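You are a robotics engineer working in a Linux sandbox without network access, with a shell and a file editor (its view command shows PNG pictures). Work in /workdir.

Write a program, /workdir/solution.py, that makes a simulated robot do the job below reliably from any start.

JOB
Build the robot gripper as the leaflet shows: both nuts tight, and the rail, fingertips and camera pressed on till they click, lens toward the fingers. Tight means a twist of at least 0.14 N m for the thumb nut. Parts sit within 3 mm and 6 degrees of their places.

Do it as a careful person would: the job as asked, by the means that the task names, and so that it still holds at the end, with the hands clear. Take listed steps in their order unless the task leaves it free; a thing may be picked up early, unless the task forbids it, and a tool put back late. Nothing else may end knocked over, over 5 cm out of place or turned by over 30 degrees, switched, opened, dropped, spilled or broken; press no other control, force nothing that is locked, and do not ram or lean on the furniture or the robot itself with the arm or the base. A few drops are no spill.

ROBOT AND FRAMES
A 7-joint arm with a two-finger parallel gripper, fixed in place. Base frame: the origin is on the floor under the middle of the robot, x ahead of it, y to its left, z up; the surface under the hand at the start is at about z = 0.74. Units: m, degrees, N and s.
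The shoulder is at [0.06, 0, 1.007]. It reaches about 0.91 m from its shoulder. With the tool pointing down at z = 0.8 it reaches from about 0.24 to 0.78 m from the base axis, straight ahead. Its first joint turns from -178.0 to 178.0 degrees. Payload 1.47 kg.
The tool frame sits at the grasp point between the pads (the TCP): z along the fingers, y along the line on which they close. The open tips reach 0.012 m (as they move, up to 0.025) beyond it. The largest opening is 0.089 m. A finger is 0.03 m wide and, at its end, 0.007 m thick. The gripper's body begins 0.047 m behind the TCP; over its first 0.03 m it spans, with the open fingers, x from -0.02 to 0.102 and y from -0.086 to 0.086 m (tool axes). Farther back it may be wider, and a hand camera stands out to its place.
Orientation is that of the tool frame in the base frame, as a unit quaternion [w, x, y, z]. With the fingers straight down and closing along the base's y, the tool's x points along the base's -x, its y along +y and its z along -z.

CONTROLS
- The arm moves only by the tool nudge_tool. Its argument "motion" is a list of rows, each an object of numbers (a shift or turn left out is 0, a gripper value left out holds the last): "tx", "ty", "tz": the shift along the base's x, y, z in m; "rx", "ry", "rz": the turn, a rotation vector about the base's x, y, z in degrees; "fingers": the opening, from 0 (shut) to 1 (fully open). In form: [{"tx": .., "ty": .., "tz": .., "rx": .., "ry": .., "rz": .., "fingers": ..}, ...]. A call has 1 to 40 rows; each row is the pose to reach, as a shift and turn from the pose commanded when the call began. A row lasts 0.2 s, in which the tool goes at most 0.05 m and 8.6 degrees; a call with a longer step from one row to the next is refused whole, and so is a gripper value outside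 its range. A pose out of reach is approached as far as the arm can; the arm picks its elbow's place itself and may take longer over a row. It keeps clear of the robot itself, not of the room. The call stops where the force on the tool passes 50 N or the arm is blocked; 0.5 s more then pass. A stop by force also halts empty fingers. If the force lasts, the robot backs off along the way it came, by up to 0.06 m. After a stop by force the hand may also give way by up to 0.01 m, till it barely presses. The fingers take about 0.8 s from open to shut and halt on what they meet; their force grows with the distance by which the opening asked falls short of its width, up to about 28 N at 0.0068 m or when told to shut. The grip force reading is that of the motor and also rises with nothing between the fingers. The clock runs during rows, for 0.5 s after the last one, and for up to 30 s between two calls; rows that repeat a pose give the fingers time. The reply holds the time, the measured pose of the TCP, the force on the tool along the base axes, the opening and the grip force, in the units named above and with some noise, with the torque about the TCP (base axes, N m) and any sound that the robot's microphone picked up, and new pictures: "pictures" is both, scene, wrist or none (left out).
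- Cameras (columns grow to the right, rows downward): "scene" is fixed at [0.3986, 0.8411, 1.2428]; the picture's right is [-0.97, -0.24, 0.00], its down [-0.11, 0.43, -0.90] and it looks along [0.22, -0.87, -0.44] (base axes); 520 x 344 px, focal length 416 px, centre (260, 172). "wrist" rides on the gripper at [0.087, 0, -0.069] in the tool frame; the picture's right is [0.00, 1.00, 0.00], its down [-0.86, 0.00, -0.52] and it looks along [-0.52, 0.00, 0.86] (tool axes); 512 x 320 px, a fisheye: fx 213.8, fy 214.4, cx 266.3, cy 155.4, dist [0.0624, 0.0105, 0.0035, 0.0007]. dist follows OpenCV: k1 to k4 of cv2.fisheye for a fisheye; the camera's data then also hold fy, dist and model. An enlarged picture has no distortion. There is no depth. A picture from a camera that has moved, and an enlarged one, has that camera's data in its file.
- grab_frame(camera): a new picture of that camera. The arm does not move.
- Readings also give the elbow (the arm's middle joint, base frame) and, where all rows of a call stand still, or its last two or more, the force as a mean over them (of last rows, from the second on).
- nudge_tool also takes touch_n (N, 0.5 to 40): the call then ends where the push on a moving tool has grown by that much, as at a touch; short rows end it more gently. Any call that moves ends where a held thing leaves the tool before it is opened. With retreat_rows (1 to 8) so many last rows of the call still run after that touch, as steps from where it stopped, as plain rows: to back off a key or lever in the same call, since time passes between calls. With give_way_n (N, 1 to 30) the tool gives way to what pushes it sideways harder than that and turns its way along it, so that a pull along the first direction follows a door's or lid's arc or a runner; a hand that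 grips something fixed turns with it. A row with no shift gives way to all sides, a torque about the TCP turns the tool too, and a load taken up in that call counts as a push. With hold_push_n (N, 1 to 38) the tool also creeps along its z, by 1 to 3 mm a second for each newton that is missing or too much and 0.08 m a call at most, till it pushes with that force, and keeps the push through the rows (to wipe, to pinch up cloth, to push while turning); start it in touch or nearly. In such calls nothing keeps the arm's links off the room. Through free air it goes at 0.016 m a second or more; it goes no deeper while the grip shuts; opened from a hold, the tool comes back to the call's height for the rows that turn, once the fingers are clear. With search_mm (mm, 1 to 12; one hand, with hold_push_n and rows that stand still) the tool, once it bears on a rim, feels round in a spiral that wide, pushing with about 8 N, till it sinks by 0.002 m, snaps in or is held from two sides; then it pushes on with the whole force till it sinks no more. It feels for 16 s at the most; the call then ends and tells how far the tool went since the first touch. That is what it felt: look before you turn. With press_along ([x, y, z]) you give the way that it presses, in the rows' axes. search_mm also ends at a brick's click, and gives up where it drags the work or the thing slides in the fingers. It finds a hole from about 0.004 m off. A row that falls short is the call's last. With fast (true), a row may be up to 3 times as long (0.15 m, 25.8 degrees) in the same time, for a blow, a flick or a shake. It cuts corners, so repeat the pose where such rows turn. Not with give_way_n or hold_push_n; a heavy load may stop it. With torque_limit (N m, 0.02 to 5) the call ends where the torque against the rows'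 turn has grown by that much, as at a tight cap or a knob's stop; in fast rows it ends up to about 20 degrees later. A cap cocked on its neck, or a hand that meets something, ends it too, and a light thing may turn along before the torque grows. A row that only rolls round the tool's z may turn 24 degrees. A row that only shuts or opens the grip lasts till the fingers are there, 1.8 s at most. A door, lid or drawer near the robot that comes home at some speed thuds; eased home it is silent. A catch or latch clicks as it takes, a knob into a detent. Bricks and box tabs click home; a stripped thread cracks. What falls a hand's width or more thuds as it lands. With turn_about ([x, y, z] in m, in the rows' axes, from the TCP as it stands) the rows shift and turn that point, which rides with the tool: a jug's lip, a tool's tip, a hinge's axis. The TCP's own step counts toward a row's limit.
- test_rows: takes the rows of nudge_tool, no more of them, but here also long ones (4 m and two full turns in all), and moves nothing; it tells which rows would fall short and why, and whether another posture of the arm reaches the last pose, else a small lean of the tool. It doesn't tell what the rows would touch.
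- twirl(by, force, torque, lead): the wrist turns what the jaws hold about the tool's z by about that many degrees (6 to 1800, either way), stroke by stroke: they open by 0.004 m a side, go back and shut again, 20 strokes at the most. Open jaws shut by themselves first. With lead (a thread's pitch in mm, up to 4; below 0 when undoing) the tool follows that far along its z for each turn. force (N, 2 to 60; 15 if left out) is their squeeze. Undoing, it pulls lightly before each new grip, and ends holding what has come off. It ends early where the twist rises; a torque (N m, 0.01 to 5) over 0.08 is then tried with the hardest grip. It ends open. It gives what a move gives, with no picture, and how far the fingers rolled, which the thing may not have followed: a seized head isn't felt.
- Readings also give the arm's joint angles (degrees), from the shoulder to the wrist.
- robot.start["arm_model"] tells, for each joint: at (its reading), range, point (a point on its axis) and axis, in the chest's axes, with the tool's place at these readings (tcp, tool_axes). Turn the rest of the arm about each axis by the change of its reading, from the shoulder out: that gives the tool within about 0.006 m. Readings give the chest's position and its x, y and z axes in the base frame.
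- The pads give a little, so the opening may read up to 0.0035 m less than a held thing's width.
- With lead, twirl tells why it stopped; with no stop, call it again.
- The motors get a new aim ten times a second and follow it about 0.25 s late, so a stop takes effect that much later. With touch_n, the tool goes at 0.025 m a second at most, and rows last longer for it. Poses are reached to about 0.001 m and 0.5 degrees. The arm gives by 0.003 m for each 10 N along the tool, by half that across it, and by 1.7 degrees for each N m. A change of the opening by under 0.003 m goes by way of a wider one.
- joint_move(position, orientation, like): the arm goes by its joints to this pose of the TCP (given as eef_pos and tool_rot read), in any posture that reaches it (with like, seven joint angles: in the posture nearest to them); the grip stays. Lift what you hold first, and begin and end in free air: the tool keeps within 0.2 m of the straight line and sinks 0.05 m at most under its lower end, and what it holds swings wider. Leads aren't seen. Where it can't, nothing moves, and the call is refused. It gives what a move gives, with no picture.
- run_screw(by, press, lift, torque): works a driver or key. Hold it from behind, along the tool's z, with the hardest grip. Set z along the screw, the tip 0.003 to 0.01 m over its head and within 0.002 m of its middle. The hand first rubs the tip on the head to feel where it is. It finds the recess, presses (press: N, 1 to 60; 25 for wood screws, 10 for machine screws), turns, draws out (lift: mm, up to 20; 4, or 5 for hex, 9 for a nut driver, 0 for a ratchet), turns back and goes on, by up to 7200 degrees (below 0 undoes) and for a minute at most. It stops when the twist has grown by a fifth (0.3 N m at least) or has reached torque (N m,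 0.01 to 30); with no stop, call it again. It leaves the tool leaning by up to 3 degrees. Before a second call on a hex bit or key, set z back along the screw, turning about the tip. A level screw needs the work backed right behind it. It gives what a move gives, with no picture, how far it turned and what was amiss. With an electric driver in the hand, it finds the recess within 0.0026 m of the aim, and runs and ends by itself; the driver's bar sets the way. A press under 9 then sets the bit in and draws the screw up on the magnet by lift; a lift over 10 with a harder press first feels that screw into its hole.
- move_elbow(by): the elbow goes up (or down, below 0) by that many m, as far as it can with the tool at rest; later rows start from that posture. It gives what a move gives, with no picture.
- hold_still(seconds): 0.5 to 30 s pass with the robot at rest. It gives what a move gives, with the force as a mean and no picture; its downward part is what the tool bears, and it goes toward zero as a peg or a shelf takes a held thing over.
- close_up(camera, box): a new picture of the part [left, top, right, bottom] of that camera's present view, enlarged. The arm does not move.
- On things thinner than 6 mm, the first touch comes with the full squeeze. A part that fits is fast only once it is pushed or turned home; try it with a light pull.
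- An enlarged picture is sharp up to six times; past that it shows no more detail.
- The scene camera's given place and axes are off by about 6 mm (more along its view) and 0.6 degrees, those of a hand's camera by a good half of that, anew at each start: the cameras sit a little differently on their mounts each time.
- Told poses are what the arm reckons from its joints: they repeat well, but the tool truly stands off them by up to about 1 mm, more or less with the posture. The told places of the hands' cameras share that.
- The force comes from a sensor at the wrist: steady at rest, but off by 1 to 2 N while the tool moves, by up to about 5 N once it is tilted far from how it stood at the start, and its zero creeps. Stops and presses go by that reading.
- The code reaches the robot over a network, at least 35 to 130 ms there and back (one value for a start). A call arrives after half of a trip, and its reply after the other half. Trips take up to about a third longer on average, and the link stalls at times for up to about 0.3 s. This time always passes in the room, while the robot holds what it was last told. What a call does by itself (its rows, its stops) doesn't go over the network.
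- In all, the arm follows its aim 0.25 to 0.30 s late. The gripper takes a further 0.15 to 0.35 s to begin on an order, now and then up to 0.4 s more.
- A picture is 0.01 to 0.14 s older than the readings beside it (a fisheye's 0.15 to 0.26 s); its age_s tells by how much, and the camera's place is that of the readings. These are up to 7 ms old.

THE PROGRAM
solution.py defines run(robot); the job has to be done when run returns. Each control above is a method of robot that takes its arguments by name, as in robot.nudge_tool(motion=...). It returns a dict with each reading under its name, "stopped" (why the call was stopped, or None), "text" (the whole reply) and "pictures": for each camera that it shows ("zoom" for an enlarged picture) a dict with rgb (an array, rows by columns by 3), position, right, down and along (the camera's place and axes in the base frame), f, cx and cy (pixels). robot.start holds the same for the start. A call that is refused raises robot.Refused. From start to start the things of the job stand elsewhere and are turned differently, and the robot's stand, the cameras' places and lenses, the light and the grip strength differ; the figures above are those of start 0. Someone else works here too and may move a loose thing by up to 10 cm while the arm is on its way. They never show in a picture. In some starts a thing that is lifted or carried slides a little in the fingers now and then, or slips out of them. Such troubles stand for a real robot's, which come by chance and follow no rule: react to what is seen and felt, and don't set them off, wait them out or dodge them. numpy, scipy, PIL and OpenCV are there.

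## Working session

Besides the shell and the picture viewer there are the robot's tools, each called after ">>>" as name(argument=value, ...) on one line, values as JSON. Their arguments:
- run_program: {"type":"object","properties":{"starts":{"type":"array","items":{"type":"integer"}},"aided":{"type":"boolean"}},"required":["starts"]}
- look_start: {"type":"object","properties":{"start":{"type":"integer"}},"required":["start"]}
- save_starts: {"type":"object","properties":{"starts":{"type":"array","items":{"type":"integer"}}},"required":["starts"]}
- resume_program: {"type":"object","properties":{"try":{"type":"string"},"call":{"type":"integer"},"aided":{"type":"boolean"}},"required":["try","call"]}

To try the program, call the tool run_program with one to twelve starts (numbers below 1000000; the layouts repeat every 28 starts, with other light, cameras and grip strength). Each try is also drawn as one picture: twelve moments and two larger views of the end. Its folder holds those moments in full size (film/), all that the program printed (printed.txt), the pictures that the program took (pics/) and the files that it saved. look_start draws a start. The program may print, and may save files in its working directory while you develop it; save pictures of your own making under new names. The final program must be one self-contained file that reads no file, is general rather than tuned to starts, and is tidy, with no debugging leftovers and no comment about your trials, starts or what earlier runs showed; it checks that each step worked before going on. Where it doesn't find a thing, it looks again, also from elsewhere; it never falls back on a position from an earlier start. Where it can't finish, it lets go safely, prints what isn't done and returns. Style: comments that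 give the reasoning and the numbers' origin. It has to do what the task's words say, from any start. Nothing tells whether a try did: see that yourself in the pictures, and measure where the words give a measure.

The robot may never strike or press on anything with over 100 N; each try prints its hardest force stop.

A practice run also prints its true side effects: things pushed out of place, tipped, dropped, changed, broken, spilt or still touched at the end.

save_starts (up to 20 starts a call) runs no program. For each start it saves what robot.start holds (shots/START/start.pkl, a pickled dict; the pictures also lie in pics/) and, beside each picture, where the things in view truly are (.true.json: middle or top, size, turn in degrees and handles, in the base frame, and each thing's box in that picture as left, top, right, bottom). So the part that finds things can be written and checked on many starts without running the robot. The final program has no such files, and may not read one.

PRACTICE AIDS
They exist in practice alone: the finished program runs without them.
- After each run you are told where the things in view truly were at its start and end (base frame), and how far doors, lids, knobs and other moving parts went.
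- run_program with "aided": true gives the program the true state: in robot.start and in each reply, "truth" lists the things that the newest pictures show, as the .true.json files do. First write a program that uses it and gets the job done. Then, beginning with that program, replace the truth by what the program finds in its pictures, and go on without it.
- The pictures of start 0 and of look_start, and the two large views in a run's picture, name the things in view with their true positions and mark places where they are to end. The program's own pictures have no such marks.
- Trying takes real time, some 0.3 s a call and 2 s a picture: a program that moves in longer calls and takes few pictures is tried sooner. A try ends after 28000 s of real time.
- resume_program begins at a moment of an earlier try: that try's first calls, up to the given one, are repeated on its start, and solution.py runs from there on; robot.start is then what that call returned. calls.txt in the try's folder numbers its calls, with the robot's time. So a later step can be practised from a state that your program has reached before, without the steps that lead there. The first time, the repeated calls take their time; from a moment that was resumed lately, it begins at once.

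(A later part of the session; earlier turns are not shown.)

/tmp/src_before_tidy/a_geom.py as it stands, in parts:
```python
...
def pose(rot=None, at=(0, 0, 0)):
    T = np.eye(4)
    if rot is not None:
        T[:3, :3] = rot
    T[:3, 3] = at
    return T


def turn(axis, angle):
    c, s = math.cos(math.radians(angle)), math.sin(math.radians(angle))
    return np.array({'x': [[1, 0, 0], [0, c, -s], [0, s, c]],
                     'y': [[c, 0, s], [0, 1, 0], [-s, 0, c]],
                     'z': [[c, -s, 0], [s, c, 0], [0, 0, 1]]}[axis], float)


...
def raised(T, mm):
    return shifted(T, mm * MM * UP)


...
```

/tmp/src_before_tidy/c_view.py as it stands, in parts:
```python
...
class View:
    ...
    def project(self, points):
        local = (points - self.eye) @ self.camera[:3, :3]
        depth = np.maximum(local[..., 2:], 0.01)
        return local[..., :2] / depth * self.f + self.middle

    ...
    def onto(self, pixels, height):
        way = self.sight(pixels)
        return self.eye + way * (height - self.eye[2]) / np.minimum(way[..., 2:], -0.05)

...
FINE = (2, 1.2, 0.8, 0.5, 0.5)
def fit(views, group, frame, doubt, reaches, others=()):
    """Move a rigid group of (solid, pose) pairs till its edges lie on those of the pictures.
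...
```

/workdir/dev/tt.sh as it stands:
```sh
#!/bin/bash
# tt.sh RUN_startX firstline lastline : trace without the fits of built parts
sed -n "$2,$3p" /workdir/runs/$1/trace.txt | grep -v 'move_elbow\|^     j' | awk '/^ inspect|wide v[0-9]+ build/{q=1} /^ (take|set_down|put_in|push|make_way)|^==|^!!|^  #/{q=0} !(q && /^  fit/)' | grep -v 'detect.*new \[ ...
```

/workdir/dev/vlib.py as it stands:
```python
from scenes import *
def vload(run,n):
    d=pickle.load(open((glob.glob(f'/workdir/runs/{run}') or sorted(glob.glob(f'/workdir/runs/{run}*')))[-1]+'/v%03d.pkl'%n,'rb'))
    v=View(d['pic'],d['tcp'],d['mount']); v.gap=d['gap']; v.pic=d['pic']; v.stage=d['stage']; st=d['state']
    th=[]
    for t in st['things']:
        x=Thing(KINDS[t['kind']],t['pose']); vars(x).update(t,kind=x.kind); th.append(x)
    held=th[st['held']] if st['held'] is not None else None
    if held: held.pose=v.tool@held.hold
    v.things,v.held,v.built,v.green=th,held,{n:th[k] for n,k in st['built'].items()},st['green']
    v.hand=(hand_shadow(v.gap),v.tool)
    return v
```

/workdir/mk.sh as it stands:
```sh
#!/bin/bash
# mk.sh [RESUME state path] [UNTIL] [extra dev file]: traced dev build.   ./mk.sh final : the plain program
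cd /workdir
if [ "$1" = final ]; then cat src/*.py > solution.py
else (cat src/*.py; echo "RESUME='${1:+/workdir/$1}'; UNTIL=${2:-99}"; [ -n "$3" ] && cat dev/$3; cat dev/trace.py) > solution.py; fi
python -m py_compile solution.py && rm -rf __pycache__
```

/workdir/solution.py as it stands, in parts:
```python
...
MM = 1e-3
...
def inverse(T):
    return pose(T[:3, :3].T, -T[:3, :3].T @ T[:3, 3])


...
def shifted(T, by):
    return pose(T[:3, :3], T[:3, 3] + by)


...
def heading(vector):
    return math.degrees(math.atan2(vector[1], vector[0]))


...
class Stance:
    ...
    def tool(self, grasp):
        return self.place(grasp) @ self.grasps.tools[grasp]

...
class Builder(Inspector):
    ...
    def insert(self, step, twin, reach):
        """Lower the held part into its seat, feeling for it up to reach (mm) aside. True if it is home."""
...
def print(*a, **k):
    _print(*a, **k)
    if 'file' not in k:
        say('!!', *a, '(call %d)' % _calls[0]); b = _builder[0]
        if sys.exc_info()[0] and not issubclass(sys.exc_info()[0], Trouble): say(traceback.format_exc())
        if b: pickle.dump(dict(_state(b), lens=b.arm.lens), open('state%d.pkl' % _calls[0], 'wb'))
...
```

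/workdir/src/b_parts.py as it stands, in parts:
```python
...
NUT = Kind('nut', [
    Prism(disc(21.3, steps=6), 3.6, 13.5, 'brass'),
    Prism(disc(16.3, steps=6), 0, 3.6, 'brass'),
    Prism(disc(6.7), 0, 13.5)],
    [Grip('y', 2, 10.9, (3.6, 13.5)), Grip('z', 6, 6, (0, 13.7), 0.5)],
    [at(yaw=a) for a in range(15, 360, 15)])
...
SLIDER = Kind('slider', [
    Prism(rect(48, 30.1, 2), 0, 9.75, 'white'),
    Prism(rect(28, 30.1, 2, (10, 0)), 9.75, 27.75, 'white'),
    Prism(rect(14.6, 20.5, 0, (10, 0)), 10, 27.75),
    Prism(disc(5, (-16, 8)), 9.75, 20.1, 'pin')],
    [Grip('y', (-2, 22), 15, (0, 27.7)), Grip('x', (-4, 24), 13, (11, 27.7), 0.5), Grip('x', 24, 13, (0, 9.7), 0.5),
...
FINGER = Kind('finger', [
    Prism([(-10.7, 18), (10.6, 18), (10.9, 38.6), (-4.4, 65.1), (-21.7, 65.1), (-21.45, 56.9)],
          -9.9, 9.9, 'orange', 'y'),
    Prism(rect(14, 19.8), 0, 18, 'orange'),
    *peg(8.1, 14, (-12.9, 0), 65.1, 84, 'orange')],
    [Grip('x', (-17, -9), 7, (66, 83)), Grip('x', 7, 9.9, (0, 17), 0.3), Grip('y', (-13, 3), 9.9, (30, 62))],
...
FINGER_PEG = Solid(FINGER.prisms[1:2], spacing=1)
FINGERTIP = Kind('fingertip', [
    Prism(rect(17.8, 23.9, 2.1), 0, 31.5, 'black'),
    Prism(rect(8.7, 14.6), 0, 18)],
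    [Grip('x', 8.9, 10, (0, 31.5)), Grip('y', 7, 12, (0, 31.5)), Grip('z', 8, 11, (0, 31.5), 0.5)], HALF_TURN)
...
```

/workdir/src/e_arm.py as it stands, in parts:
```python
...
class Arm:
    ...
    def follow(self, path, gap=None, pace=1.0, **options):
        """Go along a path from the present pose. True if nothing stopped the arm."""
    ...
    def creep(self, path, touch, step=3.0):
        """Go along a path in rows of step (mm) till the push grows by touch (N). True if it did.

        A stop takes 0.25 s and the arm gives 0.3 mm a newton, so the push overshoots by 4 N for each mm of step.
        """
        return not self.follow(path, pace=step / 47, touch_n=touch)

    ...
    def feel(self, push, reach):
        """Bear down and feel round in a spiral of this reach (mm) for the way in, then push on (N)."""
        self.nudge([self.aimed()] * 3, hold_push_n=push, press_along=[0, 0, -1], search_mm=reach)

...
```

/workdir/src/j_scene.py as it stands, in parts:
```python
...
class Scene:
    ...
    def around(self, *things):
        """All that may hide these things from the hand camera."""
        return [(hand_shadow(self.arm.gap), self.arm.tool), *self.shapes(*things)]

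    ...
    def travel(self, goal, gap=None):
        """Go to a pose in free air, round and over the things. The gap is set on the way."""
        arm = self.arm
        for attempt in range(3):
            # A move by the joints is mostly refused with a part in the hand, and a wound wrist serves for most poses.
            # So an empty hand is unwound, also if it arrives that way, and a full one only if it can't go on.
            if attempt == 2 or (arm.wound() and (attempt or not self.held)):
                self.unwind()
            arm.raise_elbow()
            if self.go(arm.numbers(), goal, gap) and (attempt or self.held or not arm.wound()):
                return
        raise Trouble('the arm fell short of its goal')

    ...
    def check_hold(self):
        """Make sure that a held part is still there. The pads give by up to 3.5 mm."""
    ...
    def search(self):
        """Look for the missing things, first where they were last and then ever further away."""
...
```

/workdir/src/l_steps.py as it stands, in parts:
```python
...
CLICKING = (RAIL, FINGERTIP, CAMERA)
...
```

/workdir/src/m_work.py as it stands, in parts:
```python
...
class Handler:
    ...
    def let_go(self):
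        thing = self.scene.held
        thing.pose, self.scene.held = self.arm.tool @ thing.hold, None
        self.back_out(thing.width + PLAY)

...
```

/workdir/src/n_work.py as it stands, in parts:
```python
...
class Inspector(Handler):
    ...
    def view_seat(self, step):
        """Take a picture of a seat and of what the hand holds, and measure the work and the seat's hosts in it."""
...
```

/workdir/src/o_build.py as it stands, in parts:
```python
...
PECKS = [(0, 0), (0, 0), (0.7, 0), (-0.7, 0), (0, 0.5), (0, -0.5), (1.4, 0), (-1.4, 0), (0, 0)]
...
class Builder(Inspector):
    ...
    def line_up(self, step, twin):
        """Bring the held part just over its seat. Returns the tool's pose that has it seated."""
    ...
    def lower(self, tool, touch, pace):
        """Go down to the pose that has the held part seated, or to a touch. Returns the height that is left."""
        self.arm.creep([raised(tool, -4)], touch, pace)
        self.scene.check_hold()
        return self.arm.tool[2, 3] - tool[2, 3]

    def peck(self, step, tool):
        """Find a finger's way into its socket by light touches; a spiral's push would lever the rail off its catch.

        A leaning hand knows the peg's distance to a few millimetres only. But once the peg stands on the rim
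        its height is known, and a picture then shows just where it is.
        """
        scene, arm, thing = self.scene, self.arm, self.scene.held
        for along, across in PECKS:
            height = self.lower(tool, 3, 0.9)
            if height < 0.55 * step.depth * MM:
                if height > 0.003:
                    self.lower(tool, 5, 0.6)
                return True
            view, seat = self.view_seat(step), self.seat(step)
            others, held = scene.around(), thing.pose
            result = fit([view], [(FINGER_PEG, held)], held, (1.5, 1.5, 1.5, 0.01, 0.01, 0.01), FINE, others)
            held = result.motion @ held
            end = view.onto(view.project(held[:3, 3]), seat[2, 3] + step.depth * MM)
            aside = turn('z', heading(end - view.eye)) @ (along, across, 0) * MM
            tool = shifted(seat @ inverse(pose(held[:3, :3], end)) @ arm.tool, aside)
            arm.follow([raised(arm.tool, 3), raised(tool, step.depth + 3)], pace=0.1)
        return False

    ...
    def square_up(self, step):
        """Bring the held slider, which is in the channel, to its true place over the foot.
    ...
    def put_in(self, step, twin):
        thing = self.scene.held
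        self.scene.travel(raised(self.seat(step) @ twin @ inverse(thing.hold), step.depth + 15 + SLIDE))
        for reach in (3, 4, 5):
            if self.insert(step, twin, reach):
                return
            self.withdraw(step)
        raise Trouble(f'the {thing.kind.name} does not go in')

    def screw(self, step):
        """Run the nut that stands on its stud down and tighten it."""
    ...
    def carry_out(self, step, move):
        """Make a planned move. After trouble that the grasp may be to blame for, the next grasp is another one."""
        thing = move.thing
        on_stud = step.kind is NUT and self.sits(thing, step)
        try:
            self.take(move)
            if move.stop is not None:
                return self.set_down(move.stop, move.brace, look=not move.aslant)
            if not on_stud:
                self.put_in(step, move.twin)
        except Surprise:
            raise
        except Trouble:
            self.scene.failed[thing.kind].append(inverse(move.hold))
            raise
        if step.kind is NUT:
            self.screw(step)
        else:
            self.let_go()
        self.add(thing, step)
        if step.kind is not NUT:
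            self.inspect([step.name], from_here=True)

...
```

View /tmp/a.png

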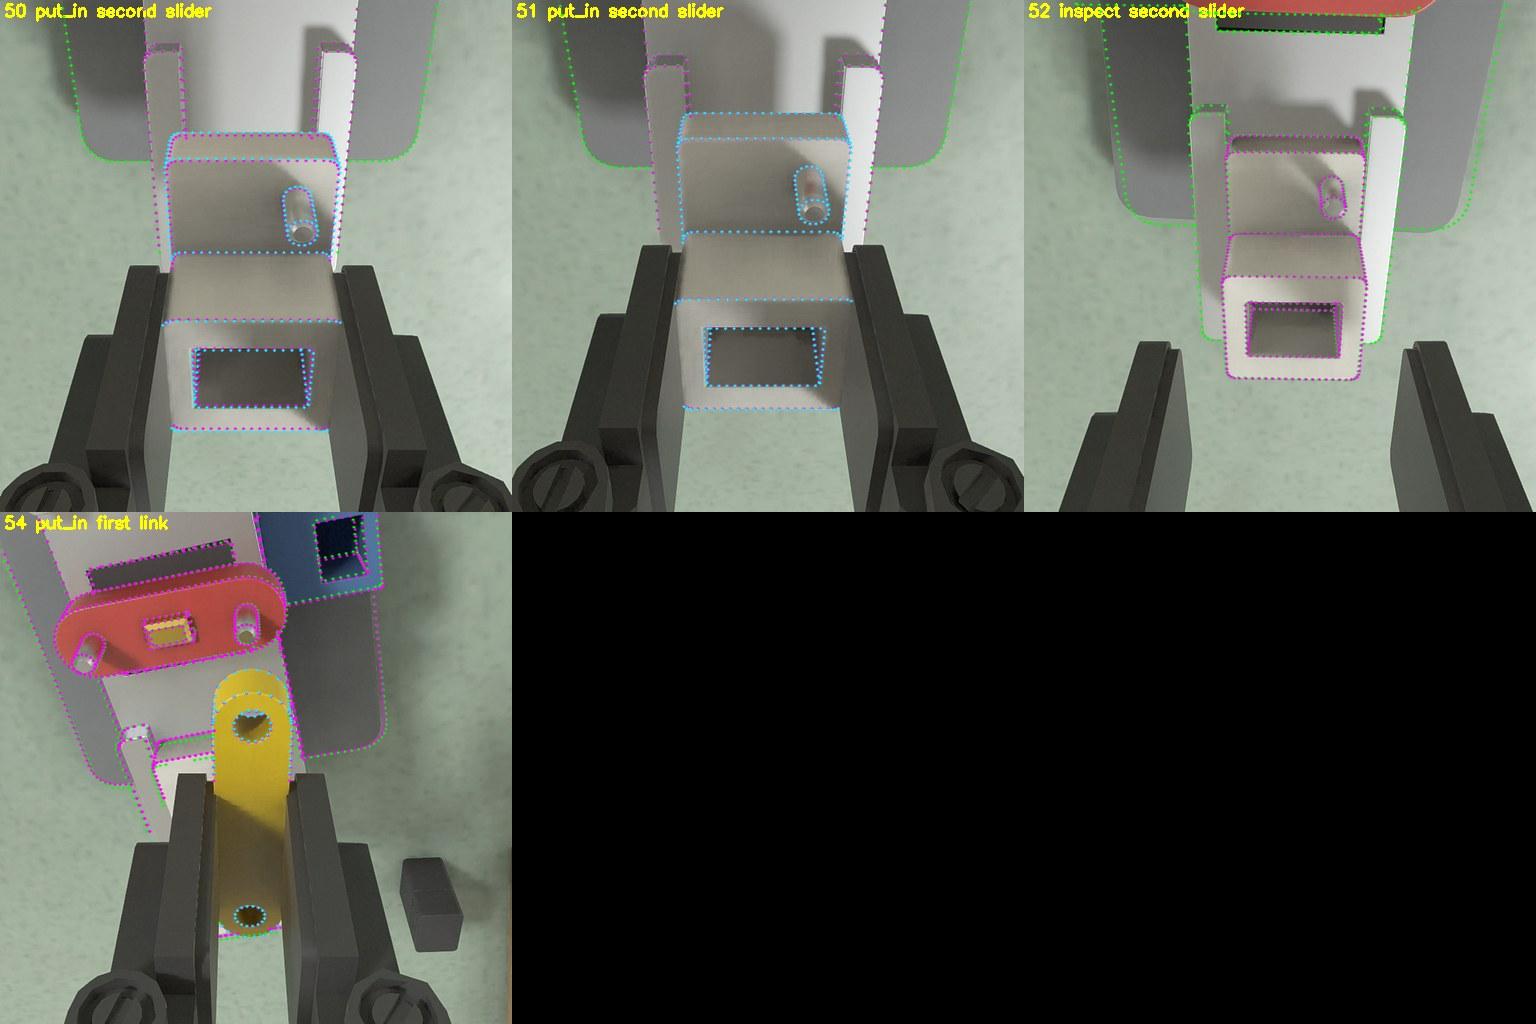

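```bash
cd /workdir && cat > /tmp/t13.py <<'E'
import sys; sys.path.insert(0,'/workdir/dev')
from vlib import *
a=vload('027_start153',51); b=vload('027_start153',52)
F=b.built['foot'].pose
print('hold',np.round(a.held.hold[:3,3]*1e3,1),'tool51',np.round(a.tool[:3,3]*1e3,1),'tool52',np.round(b.tool[:3,3]*1e3,1),heading(a.tool[:3,0]),heading(b.tool[:3,0]))
T=shifted(b.tool,np.array([.2,.1,-34.5])*MM)@a.held.hold
print(np.round((inverse(F)@T)[:3,3]*1e3,1))
E
python /tmp/t13.py; grep -n "def square_up" -A18 runs/027_start153/solution.py | tail -12; sed -n 250,272p runs/027_start153/trace.txt | grep -v "#15[1-7]" | cut -c1-150
```

```text
hold [10.3  0.2 38.4] tool51 [575.2 129.3 855.6] tool52 [570.9 130.7 874.9] -91.4119861052362 -88.07498058850186
[-61.5  -2.1  62.1]
2670-        short = (seat - arm.tool @ hold)[:3, 3] @ seat[:3, 0]
2671-        if abs(short) > 0.6 * MM:
2672-            arm.creep([raised(shifted(arm.tool, short * seat[:3, 0]), 0.3)], 3, 0.6)
2673-        axis = poses['servo'][:3, 3]
2674-        twist = np.cross(*(unit((T[:3, 3] - axis) * (1, 1, 0)) for T in (arm.tool @ hold, poses[step.name])))
2675-        if abs(twist[2]) > math.radians(2) and not arm.creep([twisted(arm.tool, np.r_[0, 0, 0, twist], axis)], 8, 0.6):
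2676-            for name, thing in self.built.items():
2677-                thing.pose = poses[name]
2678-
2679-    def withdraw(self, step):
2680-        """Lift the held part till it is clear of its seat. After a press the arm first has to give up its lead."""
2681-        arm = self.arm
 take slider cost0.9 w30 lean0 tcp[10.    0.   38.57]
  #147 t549 25r d[   8.6 -171.3  -41.7] f0.44  -> went[   9.3 -171.2  -42.6] z833.2 F[-0.1 -0.1 -0.4] gap39.2
  wide v49 slider: share 0.95 n235 d[-0.3  0.1  0. ] r[-0.   0.  -0.1]
  #149 t552 14r d[ -0.3  -0.3 -54.9] touch_n=4 -> went[ -0.6   0.3 -54.6] z778.6 F[-0.1 -0.3 -0.3] gap39.2
  #150 t554 1r d[0. 0. 0.] f0.00  -> went[-0.1  0.1  0.1] z778.7 F[-0.1 -0.2 -0.1] gap30.0
 put_in second slider 
  wide v50 build: share 0.97 n136 d[-0.9 -0.7 -1.5] r[-0.  -0.   0.1]
  fit v50 slider: share 0.75 n134 d[-0.4  0.2 -0.2] r[0.  0.6 0.1]
  wide v50 slider: share 0.99 n174 d[ 0.9  0.1 -1.8] r[0.3 0.9 0.3]
  fit v50 rail: share 0.93 n73 d[-0.2 -0.   0. ] r[-0.   0.  -0.1]
  wide v51 build: share 0.98 n118 d[-0.8  0.4 -0.5] r[-0.  -0.   0.1]
  fit v51 slider: share 0.97 n174 d[ 0.6 -0.1 -0.2] r[ 0.1 -0.1  0.1]
  wide v51 slider: share 0.96 n173 d[ 0.9 -0.1 -0.7] r[ 0.3 -0.1  0.2]
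  fit v51 rail: share 0.99 n63 d[-0.2 -0.   0. ] r[-0.   0.  -0.1]
  #158 t573 3r d[0. 0. 0.] hold_push_n=9 search_mm=3 -> went[-4.4  0.2 -5.4] z840.5 F[-0.5 -0.4  0.4] gap30.0 STOP row 3: it sank and bears again, or 
  #159 t574 1r d[0. 0. 0.] f0.44  -> went[ 0.2  0.1 -0.1] z840.4 F[-0.1 -0.2 -0.1] gap39.2
  #160 t576 3r d[-0.7  0.1 34.9]  -> went[-0.4 -0.2 34.5] z874.9 F[ 0.1 -0.2 -0.2] gap39.2
 inspect second slider
```

```bash
cd /workdir && cat > /tmp/t14.py <<'E'
import glob,re
for f in sorted(glob.glob('/workdir/runs/02[2347]_start*/trace.txt')):
    name=''
    for l in open(f):
        if l.startswith(('==',' put_in',' set_down',' take',' inspect',' peck')): name=l.strip()[:24]
        if re.search(r"heard.*pop",l):
            l=re.sub(r'\s+',' ',l).replace('[ ','[').replace(' ]',']')
            print(f[14:17],f[23:-10],name,'|',re.sub(r"STOP.*?\{|'the tool went since the first touch'",'',l)[:170])
E
python /tmp/t14.py
```

```text
022 69 put_in crank |  #214 t761 3r d[0. 0. 0.] hold_push_n=9 search_mm=3 -> went[0.2 -0.3 -11.7] z829.4 F[-1.4 -0.6 1.1] gap17.5 : [-0.0002, 0.0, -0.0001], 'heard': 'pop'} 
022 71 put_in second fingertip |  #286 t898 3r d[0. 0. 0.] hold_push_n=12 search_mm=3 -> went[2.3 -0.8 -7.2] z912.7 F[0.4 0.4 2.1] gap24.0 : [0.0022, -0.0006, -0.0062], 'heard': 'snap, pop', 'stops so fa
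022 78 put_in first slider |  #111 t517 3r d[0. 0. 0.] hold_push_n=9 search_mm=3 -> went[-3.2 -0.7 -9.7] z836.3 F[7.3 0.2 5.9] gap30.0 {: [-0.0037, -0.0004, -0.004], 'heard': 'pop'} 
022 78 set_down |  #229 t751 10r d[-140.6 -22.1 -153.7] -> went[-141.3 -22.5 -156.3] z791.6 F[-0.3 0.1 3.1] gap17.6 {'heard': 'pop'} 
023 100 put_in crank |  #114 t526 3r d[0. 0. 0.] hold_push_n=9 search_mm=3 -> went[0.3 1.3 -12.] z828.8 F[-4.8 -6. 7.8] gap17.6 {: [0.0005, 0.0015, 0.0002], 'heard': 'pop'} 
023 102 put_in first fingertip |  #265 t811 3r d[0. 0. 0.] hold_push_n=12 search_mm=3 -> went[2.9 -2.2 -7.9] z912.7 F[-0.2 0. 3.9] gap23.9 : [0.0027, -0.0025, -0.0069], 'heard': 'snap, pop'} 
023 92 take link cost39.2 w13 l |  #427 t1224 9r d[14.8 2.3 2.] touch_n=5 -> went[0.3 -0.1 1.1] z844.6 F[-0.7 -0.6 -0.5] gap0.0 'heard': 'pop'} 
023 95 put_in first fingertip |  #259 t740 3r d[0. 0. 0.] hold_push_n=12 search_mm=3 -> went[2.9 -0.8 -7.4] z913.4 F[-0.1 -0.1 2.3] gap24.0 : [0.0018, -0.0006, -0.0063], 'heard': 'snap, pop'} 
027 141 put_in first fingertip |  #238 t787 3r d[0. 0. 0.] hold_push_n=12 search_mm=3 -> went[3.8 0.6 -8.1] z912.5 F[-0.8 -0.7 3.9] gap23.9 : [0.003, -0.0001, -0.0074], 'heard': 'snap, pop'} 
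027 150 put_in first slider |  #173 t610 3r d[0. 0. 0.] hold_push_n=9 search_mm=3 -> went[-2.1 -2.8 -9.5] z837.0 F[-0.3 0.2 1.6] gap29.9 : [-0.002, -0.0026, -0.0093], 'heard': 'pop'} 
```

```bash
cd /workdir && cat > /tmp/t15.py <<'E'
import glob,re,collections
C=collections.Counter()
for f in sorted(glob.glob('/workdir/runs/0*_start*/trace.txt')):
    name=''
    for l in open(f):
        if l.startswith((' put_in',' inspect')): name=l.strip().replace('first ','').replace('second ','')[:20]
        if re.search(r"heard.*snap",l):
            m=re.search(r'(touch_n=\S+|hold_push_n=\S+)',l)
            C[(name if 'put_in' in name else 'mend',m and m.group(1),'pop' in l)]+=1
for k,v in sorted(C.items(),key=str): print(k,v)
E
python /tmp/t15.py; for r in 027_start141:238 023_start95:259 027_start145:0; do R=${r%:*}; n=$(grep -n 'put_in first fingertip' runs/$R/trace.txt | head -1 | cut -d: -f1); W=200 dev/tt.sh $R $n $((n+70)) | grep -A3 "touch_n=4" | head -4| cut -c1-200; done
```

```text
('mend', 'touch_n=5', False) 7
('mend', 'touch_n=8', False) 2
('put_in camera camera', 'touch_n=5', False) 1
('put_in camera', 'touch_n=4', False) 59
('put_in finger', 'touch_n=20', False) 6
('put_in finger', 'touch_n=4', False) 2
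('put_in finger', None, False) 1
('put_in fingertip fin', 'hold_push_n=12', False) 1
('put_in fingertip fin', 'touch_n=5', False) 1
('put_in fingertip fin', None, False) 1
('put_in fingertip', 'hold_push_n=12', False) 123
('put_in fingertip', 'hold_push_n=12', True) 5
('put_in fingertip', None, False) 3
('put_in rail rail cos', 'hold_push_n=12', False) 1
('put_in rail', 'hold_push_n=12', False) 32
('put_in rail', 'touch_n=4', False) 24
('put_in rail', 'touch_n=8', False) 19
('put_in slider', 'touch_n=4', False) 2
 #237 t782 22r d[0.1 0.1 -26.9] touch_n=4 -> went[0.7 0.1 -16.7] z920.6 F[0.2 0 0.5] gap23.9 STOP row 17: touch
 #238 t787 3r d[0 0 0] push=12 search_mm=3 -> went[3.8 0.6 -8.1] z912.5 F[-0.8 -0.7 3.9] gap23.9 STOP row 3: SANK {'since': [0.003, -0.0001, -0.0074], 'heard': 'snap, pop'}
 #239 t788 1r d[0 0 0] f0.37 -> went[-0.1 -0.2 -1.9] z910.6 F[0.7 0 0.3] gap33.1 {'heard': 'snap'}
 #240 t789 3r d[0.2 0 35] -> went[0.7 0 35.1] z945.7 F[0.3 0 0.2] gap33.1
 #258 t736 22r d[-0.1 -0.1 -26.9] touch_n=4 -> went[-0.1 -0.6 -16.6] z920.8 F[-0.2 -0.4 0.6] gap24.0 STOP row 17: touch
 #259 t740 3r d[0 0 0] push=12 search_mm=3 -> went[2.9 -0.8 -7.4] z913.4 F[-0.1 -0.1 2.3] gap24.0 STOP row 3: SANK {'since': [0.0018, -0.0006, -0.0063], 'heard': 'snap, pop'}
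 #260 t741 1r d[0 0 0] f0.37 -> went[0.1 -0.2 -1.3] z912.1 F[-0.1 -0.4 0.5] gap33.2
 #261 t742 3r d[0.1 -0.2 34] -> went[0 0.3 34.3] z946.4 F[-0.3 -0.1 0.3] gap33.2
 #232 t740 22r d[-0.1 -0.1 -27.1] touch_n=4 -> went[-0.6 -0.2 -17.5] z924.5 F[0.2 -0.2 0.1] gap17.6 STOP row 17: touch
 #233 t744 3r d[0 0 0] push=12 search_mm=3 -> went[1.5 0.6 -5.3] z919.2 F[-0.3 -0.1 1.5] gap17.6 STOP row 3: SANK {'since': [0.0003, 0.0007, -0.0045], 'heard': 'snap'}
 #234 t745 1r d[0 0 0] f0.30 -> went[0 0.3 -1.2] z918.0 F[0.2 0 0.3] gap26.8
 #235 t746 3r d[0.4 0.7 34.1] -> went[0.6 0.6 34.9] z952.9 F[0.2 -0.1 -0.2] gap26.8
```

```bash
cd /workdir/dev && python - <<'E'
p='/workdir/src/o_build.py'; s=open(p).read()
a=s.index("    def peck(self"); b=s.index("    def square_up")
s=s[:a]+'''    def ease_in(self, tool, inside):
        """Lower the held part to less than inside (m) over its seat. One that only rubs goes on at the next touch."""
        before, height = np.inf, self.lower(tool, 4, 1.25)
        while inside < height < before - 0.4 * MM:
            before, height = height, self.lower(tool, 6, 0.6)
        return height <= inside

    def peck(self, step, tool):
        """Find the way in by light touches. So far out on the rail, a spiral would turn it or lever it off its catch.

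        A leaning hand knows a part's distance to a few millimetres only. But once the part stands on the rim
        its height is known, and a picture then shows just where it is.
        """
        scene, arm, thing = self.scene, self.arm, self.scene.held
        shape = FINGER_PEG if step.kind is FINGER else step.kind
        for along, across in PECKS:
            height = self.lower(tool, 3, 0.9)
            if height < 0.55 * step.depth * MM:
                if height > 0.003:
                    self.lower(tool, 5, 0.6)
                return True
            view, seat = self.view_seat(step), self.seat(step)
            others, held = scene.around(), thing.pose
            result = fit([view], [(shape, held)], held, (1.5, 1.5, 1.5, 0.01, 0.01, 0.01), FINE, others)
            held = result.motion @ held
            end = view.onto(view.project(held[:3, 3]), seat[2, 3] + step.depth * MM)
            aside = turn('z', heading(end - view.eye)) @ (along, across, 0) * MM
            tool = shifted(seat @ inverse(pose(held[:3, :3], end)) @ arm.tool, aside)
            arm.follow([raised(arm.tool, 3), raised(tool, step.depth + 3)], pace=0.1)
        return False

    def insert(self, step, twin, attempt):
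        """Lower the held part into its seat, feeling for it the wider the later the attempt. True if it is home."""
        scene, arm = self.scene, self.arm
        tool, heard = self.line_up(step, twin), len(arm.sounds)
        if step.kind is FINGER or (step.kind is SLIDER and not attempt):
            return self.peck(step, tool)
        # A nut goes 2 mm over the stud's end and meets the thread 5.7 mm above its seat.
        tool, depth = (raised(tool, 5.7), 3.5) if step.kind is NUT else (tool, step.depth)
        # With the hand upright, the arm finds a seat's height to about 1 mm. A fingertip meets its catch 7 mm early.
        inside = (8 if step.kind is FINGERTIP else min(2.5, 0.4 * depth)) * MM
        if not self.ease_in(tool, inside) and 'snap' not in arm.sounds[heard:]:
            arm.feel(12 if step.kind in CLICKING else 9, 3 + attempt)
            scene.check_hold()
        if step.kind in CLICKING:
            # A press far out on the rail levers it off its catch from about 20 N on, so it grows by steps.
            for push in (8, 11, 14, 17, 20):
                if 'snap' not in arm.sounds[heard:] and arm.tool[2, 3] - tool[2, 3] < max(inside, 0.006):
                    arm.creep([raised(arm.tool, -14)], push, 0.6)
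            return 'snap' in arm.sounds[heard:]
        return abs(arm.tool[2, 3] - tool[2, 3]) < min(4.5, 0.4 * depth) * MM

'''+s[b:]
s=s.replace('''        for reach in (3, 4, 5):
            if self.insert(step, twin, reach):
                return
''','''        for attempt in range(3):
            if self.insert(step, twin, attempt):
                return
''').replace('''            self.screw(step)
        else:
            self.let_go()
''','''            self.screw(step)
        else:
            if step.kind is SLIDER:
                self.square_up(step)
            self.let_go()
''')
open(p,'w').write(s)
E
cd ..; awk 'length>120' src/*.py; grep -n "^FINGER_PEG" -B1 -A2 src/*.py; grep -n "def around" -A8 src/j_scene.py; grep -n "def check_hold" -A22 src/j_scene.py; ./mk.sh runs/024_start110/state108.pkl 14
```

```text
src/b_parts.py-147-    lies=turn('x', 90))
src/b_parts.py:148:FINGER_PEG = Solid(FINGER.prisms[1:2], spacing=1)
src/b_parts.py-149-FINGERTIP = Kind('fingertip', [
src/b_parts.py-150-    Prism(rect(17.8, 23.9, 2.1), 0, 31.5, 'black'),
70:    def around(self, *things):
71-        """All that may hide these things from the hand camera."""
72-        return [(hand_shadow(self.arm.gap), self.arm.tool), *self.shapes(*things)]
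73-
74-    def poised(self, point, gap, yaws):
75-        """The easiest pose of the hand, at one of these yaws, that has its fingertips at a point; or None."""
76-        outward = heading(point - SHOULDER)
77-        tools = np.array([pose(turn('z', outward) @ turn('y', -lean) @ turn('z', yaw - outward) @ DOWN, point)
78-                          for lean in (0, 12, 24) for yaw in yaws]) @ at(z=-tip_reach(gap) / MM)
131:    def check_hold(self):
132-        """Make sure that a held part is still there. The pads give by up to 3.5 mm."""
133-        arm, held = self.arm, self.held
134-        if held and (arm.gap < held.width - 0.0045 or 'left the tool' in str(arm.reply['stopped'])):
135-            # A part that hangs on by its shaft or a pin must not be dropped.
136-            if arm.gap > 0.003:
137-                held.width = arm.gap
138-                raise Surprise(f'the {held.kind.name} slid in the fingers')
139-            held.pose = arm.tool @ held.hold
140-            self.lose(held)
141-            raise Surprise(f'the {held.kind.name} left the fingers')
142-
143-    def locate(self, thing):
144-        """Measure a loose thing's pose from where the hand hovers. If it isn't there, it counts as lost."""
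145-        kind = thing.kind
146-        view = self.arm.look(thing.corners, 130)
147-        longest = np.argmax((kind.high - kind.low) * np.linalg.norm(thing.pose[:2, :3], axis=0))
148-        frame = pose(turn('z', heading(thing.pose[:3, longest])), thing.middle)
149-        doubt = (*thing.doubt[:5], 0.02 if kind is NUT and abs(thing.pose[2, 2]) > 0.99 else thing.doubt[5])
150-        starts = [thing.pose, *(kind.flipped(thing.pose) if thing.strayed else ())]
151-        others = self.around(thing)
152-        fits = [wide_fit([view], [(kind, T)], frame, doubt, others) for T in starts]
153-        # A part that is the other way round has to explain clearly more edges.
```

>>> resume_program(try="024_start110", call=108)

```text
start 110: the program ran to its end; ended at 853 s after 171 calls; force stops 0; side effects: none; picture: runs/028_start110/film.png
truly, at the start (base frame, m): mounting foot middle [0.625, -0.245, 0.755], turned -90.0 degrees; palm housing middle [0.49, -0.16, 0.758], turned 91.0 degrees; servo motor middle [0.691, -0.114, 0.767], turned 62.0 degrees; servo crank middle [0.613, 0.152, 0.75], turned -58.0 degrees; finger slider middle [0.404, -0.507, 0.754], turned -105.0 degrees; drive link middle [0.673, -0.418, 0.744], turned 148.0 degrees; gripper finger middle [0.744, -0.222, 0.75], turned -29.0 degrees; finger slider middle [0.638, -0.49, 0.754], turned -80.0 degrees; drive link middle [0.636, -0.368, 0.744], turned -9.0 degrees; gripper finger middle [0.46, -0.393, 0.75], turned -172.0 degrees; camera post middle [0.757, -0.508, 0.791], turned -95.0 degrees; thumb nut middle [0.593, 0.03, 0.747], turned 102.0 degrees; thumb nut middle [0.708, 0.018, 0.747], turned -94.0 degrees; slide rail middle [0.776, 0.098, 0.748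], turned 9.0 degrees; rubber fingertip middle [0.464, -0.639, 0.756], turned -54.0 degrees; rubber fingertip middle [0.581, -0.472, 0.756], turned 137.0 degrees
truly, at the end (base frame, m): mounting foot middle [0.625, -0.245, 0.755], turned -90.0 degrees; palm housing middle [0.64, -0.245, 0.774], turned -91.0 degrees; servo motor middle [0.625, -0.245, 0.789], turned 89.0 degrees; servo crank middle [0.625, -0.245, 0.813], turned -91.0 degrees; finger slider middle [0.624, -0.307, 0.816], turned -91.0 degrees; drive link middle [0.638, -0.268, 0.816], turned -103.0 degrees; gripper finger middle [0.627, -0.182, 0.854], turned 90.0 degrees; finger slider middle [0.627, -0.185, 0.816], turned 89.0 degrees; drive link middle [0.613, -0.223, 0.816], turned -105.0 degrees; gripper finger middle [0.624, -0.31, 0.854], turned -91.0 degrees; thumb nut middle [0.625, -0.183, 0.769], turned -130.0 degrees; slide rail middle [0.625, -0.245, 0.8], turned -91.0 degrees; rubber fingertip middle [0.627, -0.19, 0.894], turned 90.0 degrees; rubber fingertip middle [0.624, -0.301, 0.894], turned 89.0 degrees; wrist camera middle [0.514, -0.344, 0.755], turned -95.0 degrees
The gripper is built.
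```

```bash
cd /workdir && cat > dev/ins.py <<'E'
"""ins.py RUNGLOB PARTREGEX: compact insert histories"""
import glob,re,sys
sq=lambda s:re.sub(r'\s+',' ',s).replace('[ ','[').replace(' ]',']').replace('. ',' ').replace('.]',']')
for f in sorted(glob.glob(f'/workdir/runs/{sys.argv[1]}*/trace.txt')):
    on=False
    for l in open(f):
        if l.startswith(' put_in') and re.search(sys.argv[2],l): on=True; out=[]; name=l.strip()[7:]; continue
        if on and (l.startswith((' inspect','!!','==')) or 'twirl' in l):
            on=False
            if len(out)>int((sys.argv+[0])[3]): print(f[14:17],f[23:-10],name,':',' | '.join(out))
        m=on and re.search(r'(touch_n=|search_mm=)(\S+).*went(\[.*?\]) z(\S+)',l)
        if m:
            w=[float(x) for x in m.group(3)[1:-1].split()]; h=re.search(r"heard': '(.*?)'",l)
            out.append(('S' if 'search' in m.group(1) else 't')+m.group(2)+':'+(str(w[2]) if abs(w[0])+abs(w[1])<1.5 and abs(w[2])>.45 else sq(m.group(3)))+('' if 'STOP' in l else '(free)')+(' '+h.group(1) if h else ''))
E
python dev/ins.py 028 . | cut -c1-260; W=170 dev/tt.sh 028_start110 1 70 | cut -c1-170 | sed -n 13,32p
```

```text
028 110 first slider : t3:-11.6
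028 110 second slider : t3:-9.5
028 110 first link : t4:-15.0
028 110 second link : t4:-15.4
028 110 first finger : t3:-22.6
028 110 second finger : t3:-21.4
028 110 first fingertip : t4:-19.5 | t8:-3.1 | t11:-2.5 snap
028 110 second fingertip : t4:-16.7 | t8:-0.9 | t11:-4.3 snap
 wide v3 slider: share 0.95 n114 d[0.4 0 -0.3] r[-0.6 -0.4 -0.1]
 #117 t512 1r d[-0.1 0.3 -4] -> went[0.4 -0.1 -3.4] z852.4 F[0.5 0.1 -0.7] gap29.9
 peck first slider 
 #118 t516 17r d[-0.1 0.1 -15.1] touch_n=3 -> went[-0.5 0 -11.6] z840.8 F[0.4 0.2 0.6] gap29.9 STOP row 17: touch
 #119 t517 1r d[0 0 0] f0.44 -> went[-0.1 0.1 0.1] z840.9 F[0.6 -0.2 -0.1] gap39.3
 #120 t519 3r d[-0.5 0.4 35.1] -> went[-0.9 0.7 34.8] z875.7 F[0.3 0 -0.4] gap39.3
 inspect first slider
 wide v4 build: share 0.79 n622 d[-0.2 0 -0.9] r[0 0 0.1]
== second slider try 0 (call 121) cpu 4
 take slider cost6.2 w30 lean15 tcp[3.44 0 38.34]
 #122 t522 7r d[15.5 -163.8 -44.4] f0.44 -> went[15.9 -163.5 -44.6] z831.1 F[0.2 0 -0.3] gap39.3
 wide v5 slider: share 0.93 n188 d[0.1 -0.8 -0] r[0 0 0.1]
 #124 t526 14r d[1.6 -14.4 -53] touch_n=4 -> went[1.8 -14.5 -53] z778.1 F[0 0.1 -0.1] gap39.3
 #125 t527 1r d[0 0 0] f0.00 -> went[0 0.2 0] z778.1 F[0.4 -0.1 -0.1] gap29.9
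 set_down 
 #126 t531 17r d[-156.2 254.1 23.9] -> went[-156.3 254.2 24.1] z802.2 F[0.1 -0.2 -0.5] gap29.9
 fit v6 slider: share 0.86 n150 d[-0.6 0 0] r[0 1 0.2]
 wide v6 slider: share 0.81 n141 d[-0.7 0 -0] r[0 1.2 0.2]
 #128 t534 11r d[0.9 -0.1 -20.8] touch_n=3 -> went[0.8 -0.1 -20.4] z781.8 F[0 0.1 -0.3] gap29.9
 #129 t537 31r d[0 -0.1 -18.1] touch_n=2 -> went[0.3 -0.2 -3.2] z778.6 F[0.1 0.1 0.3] gap29.9 STOP row 9: touch
```

```bash
cd /workdir && ./mk.sh
```

```text
(no output)
```

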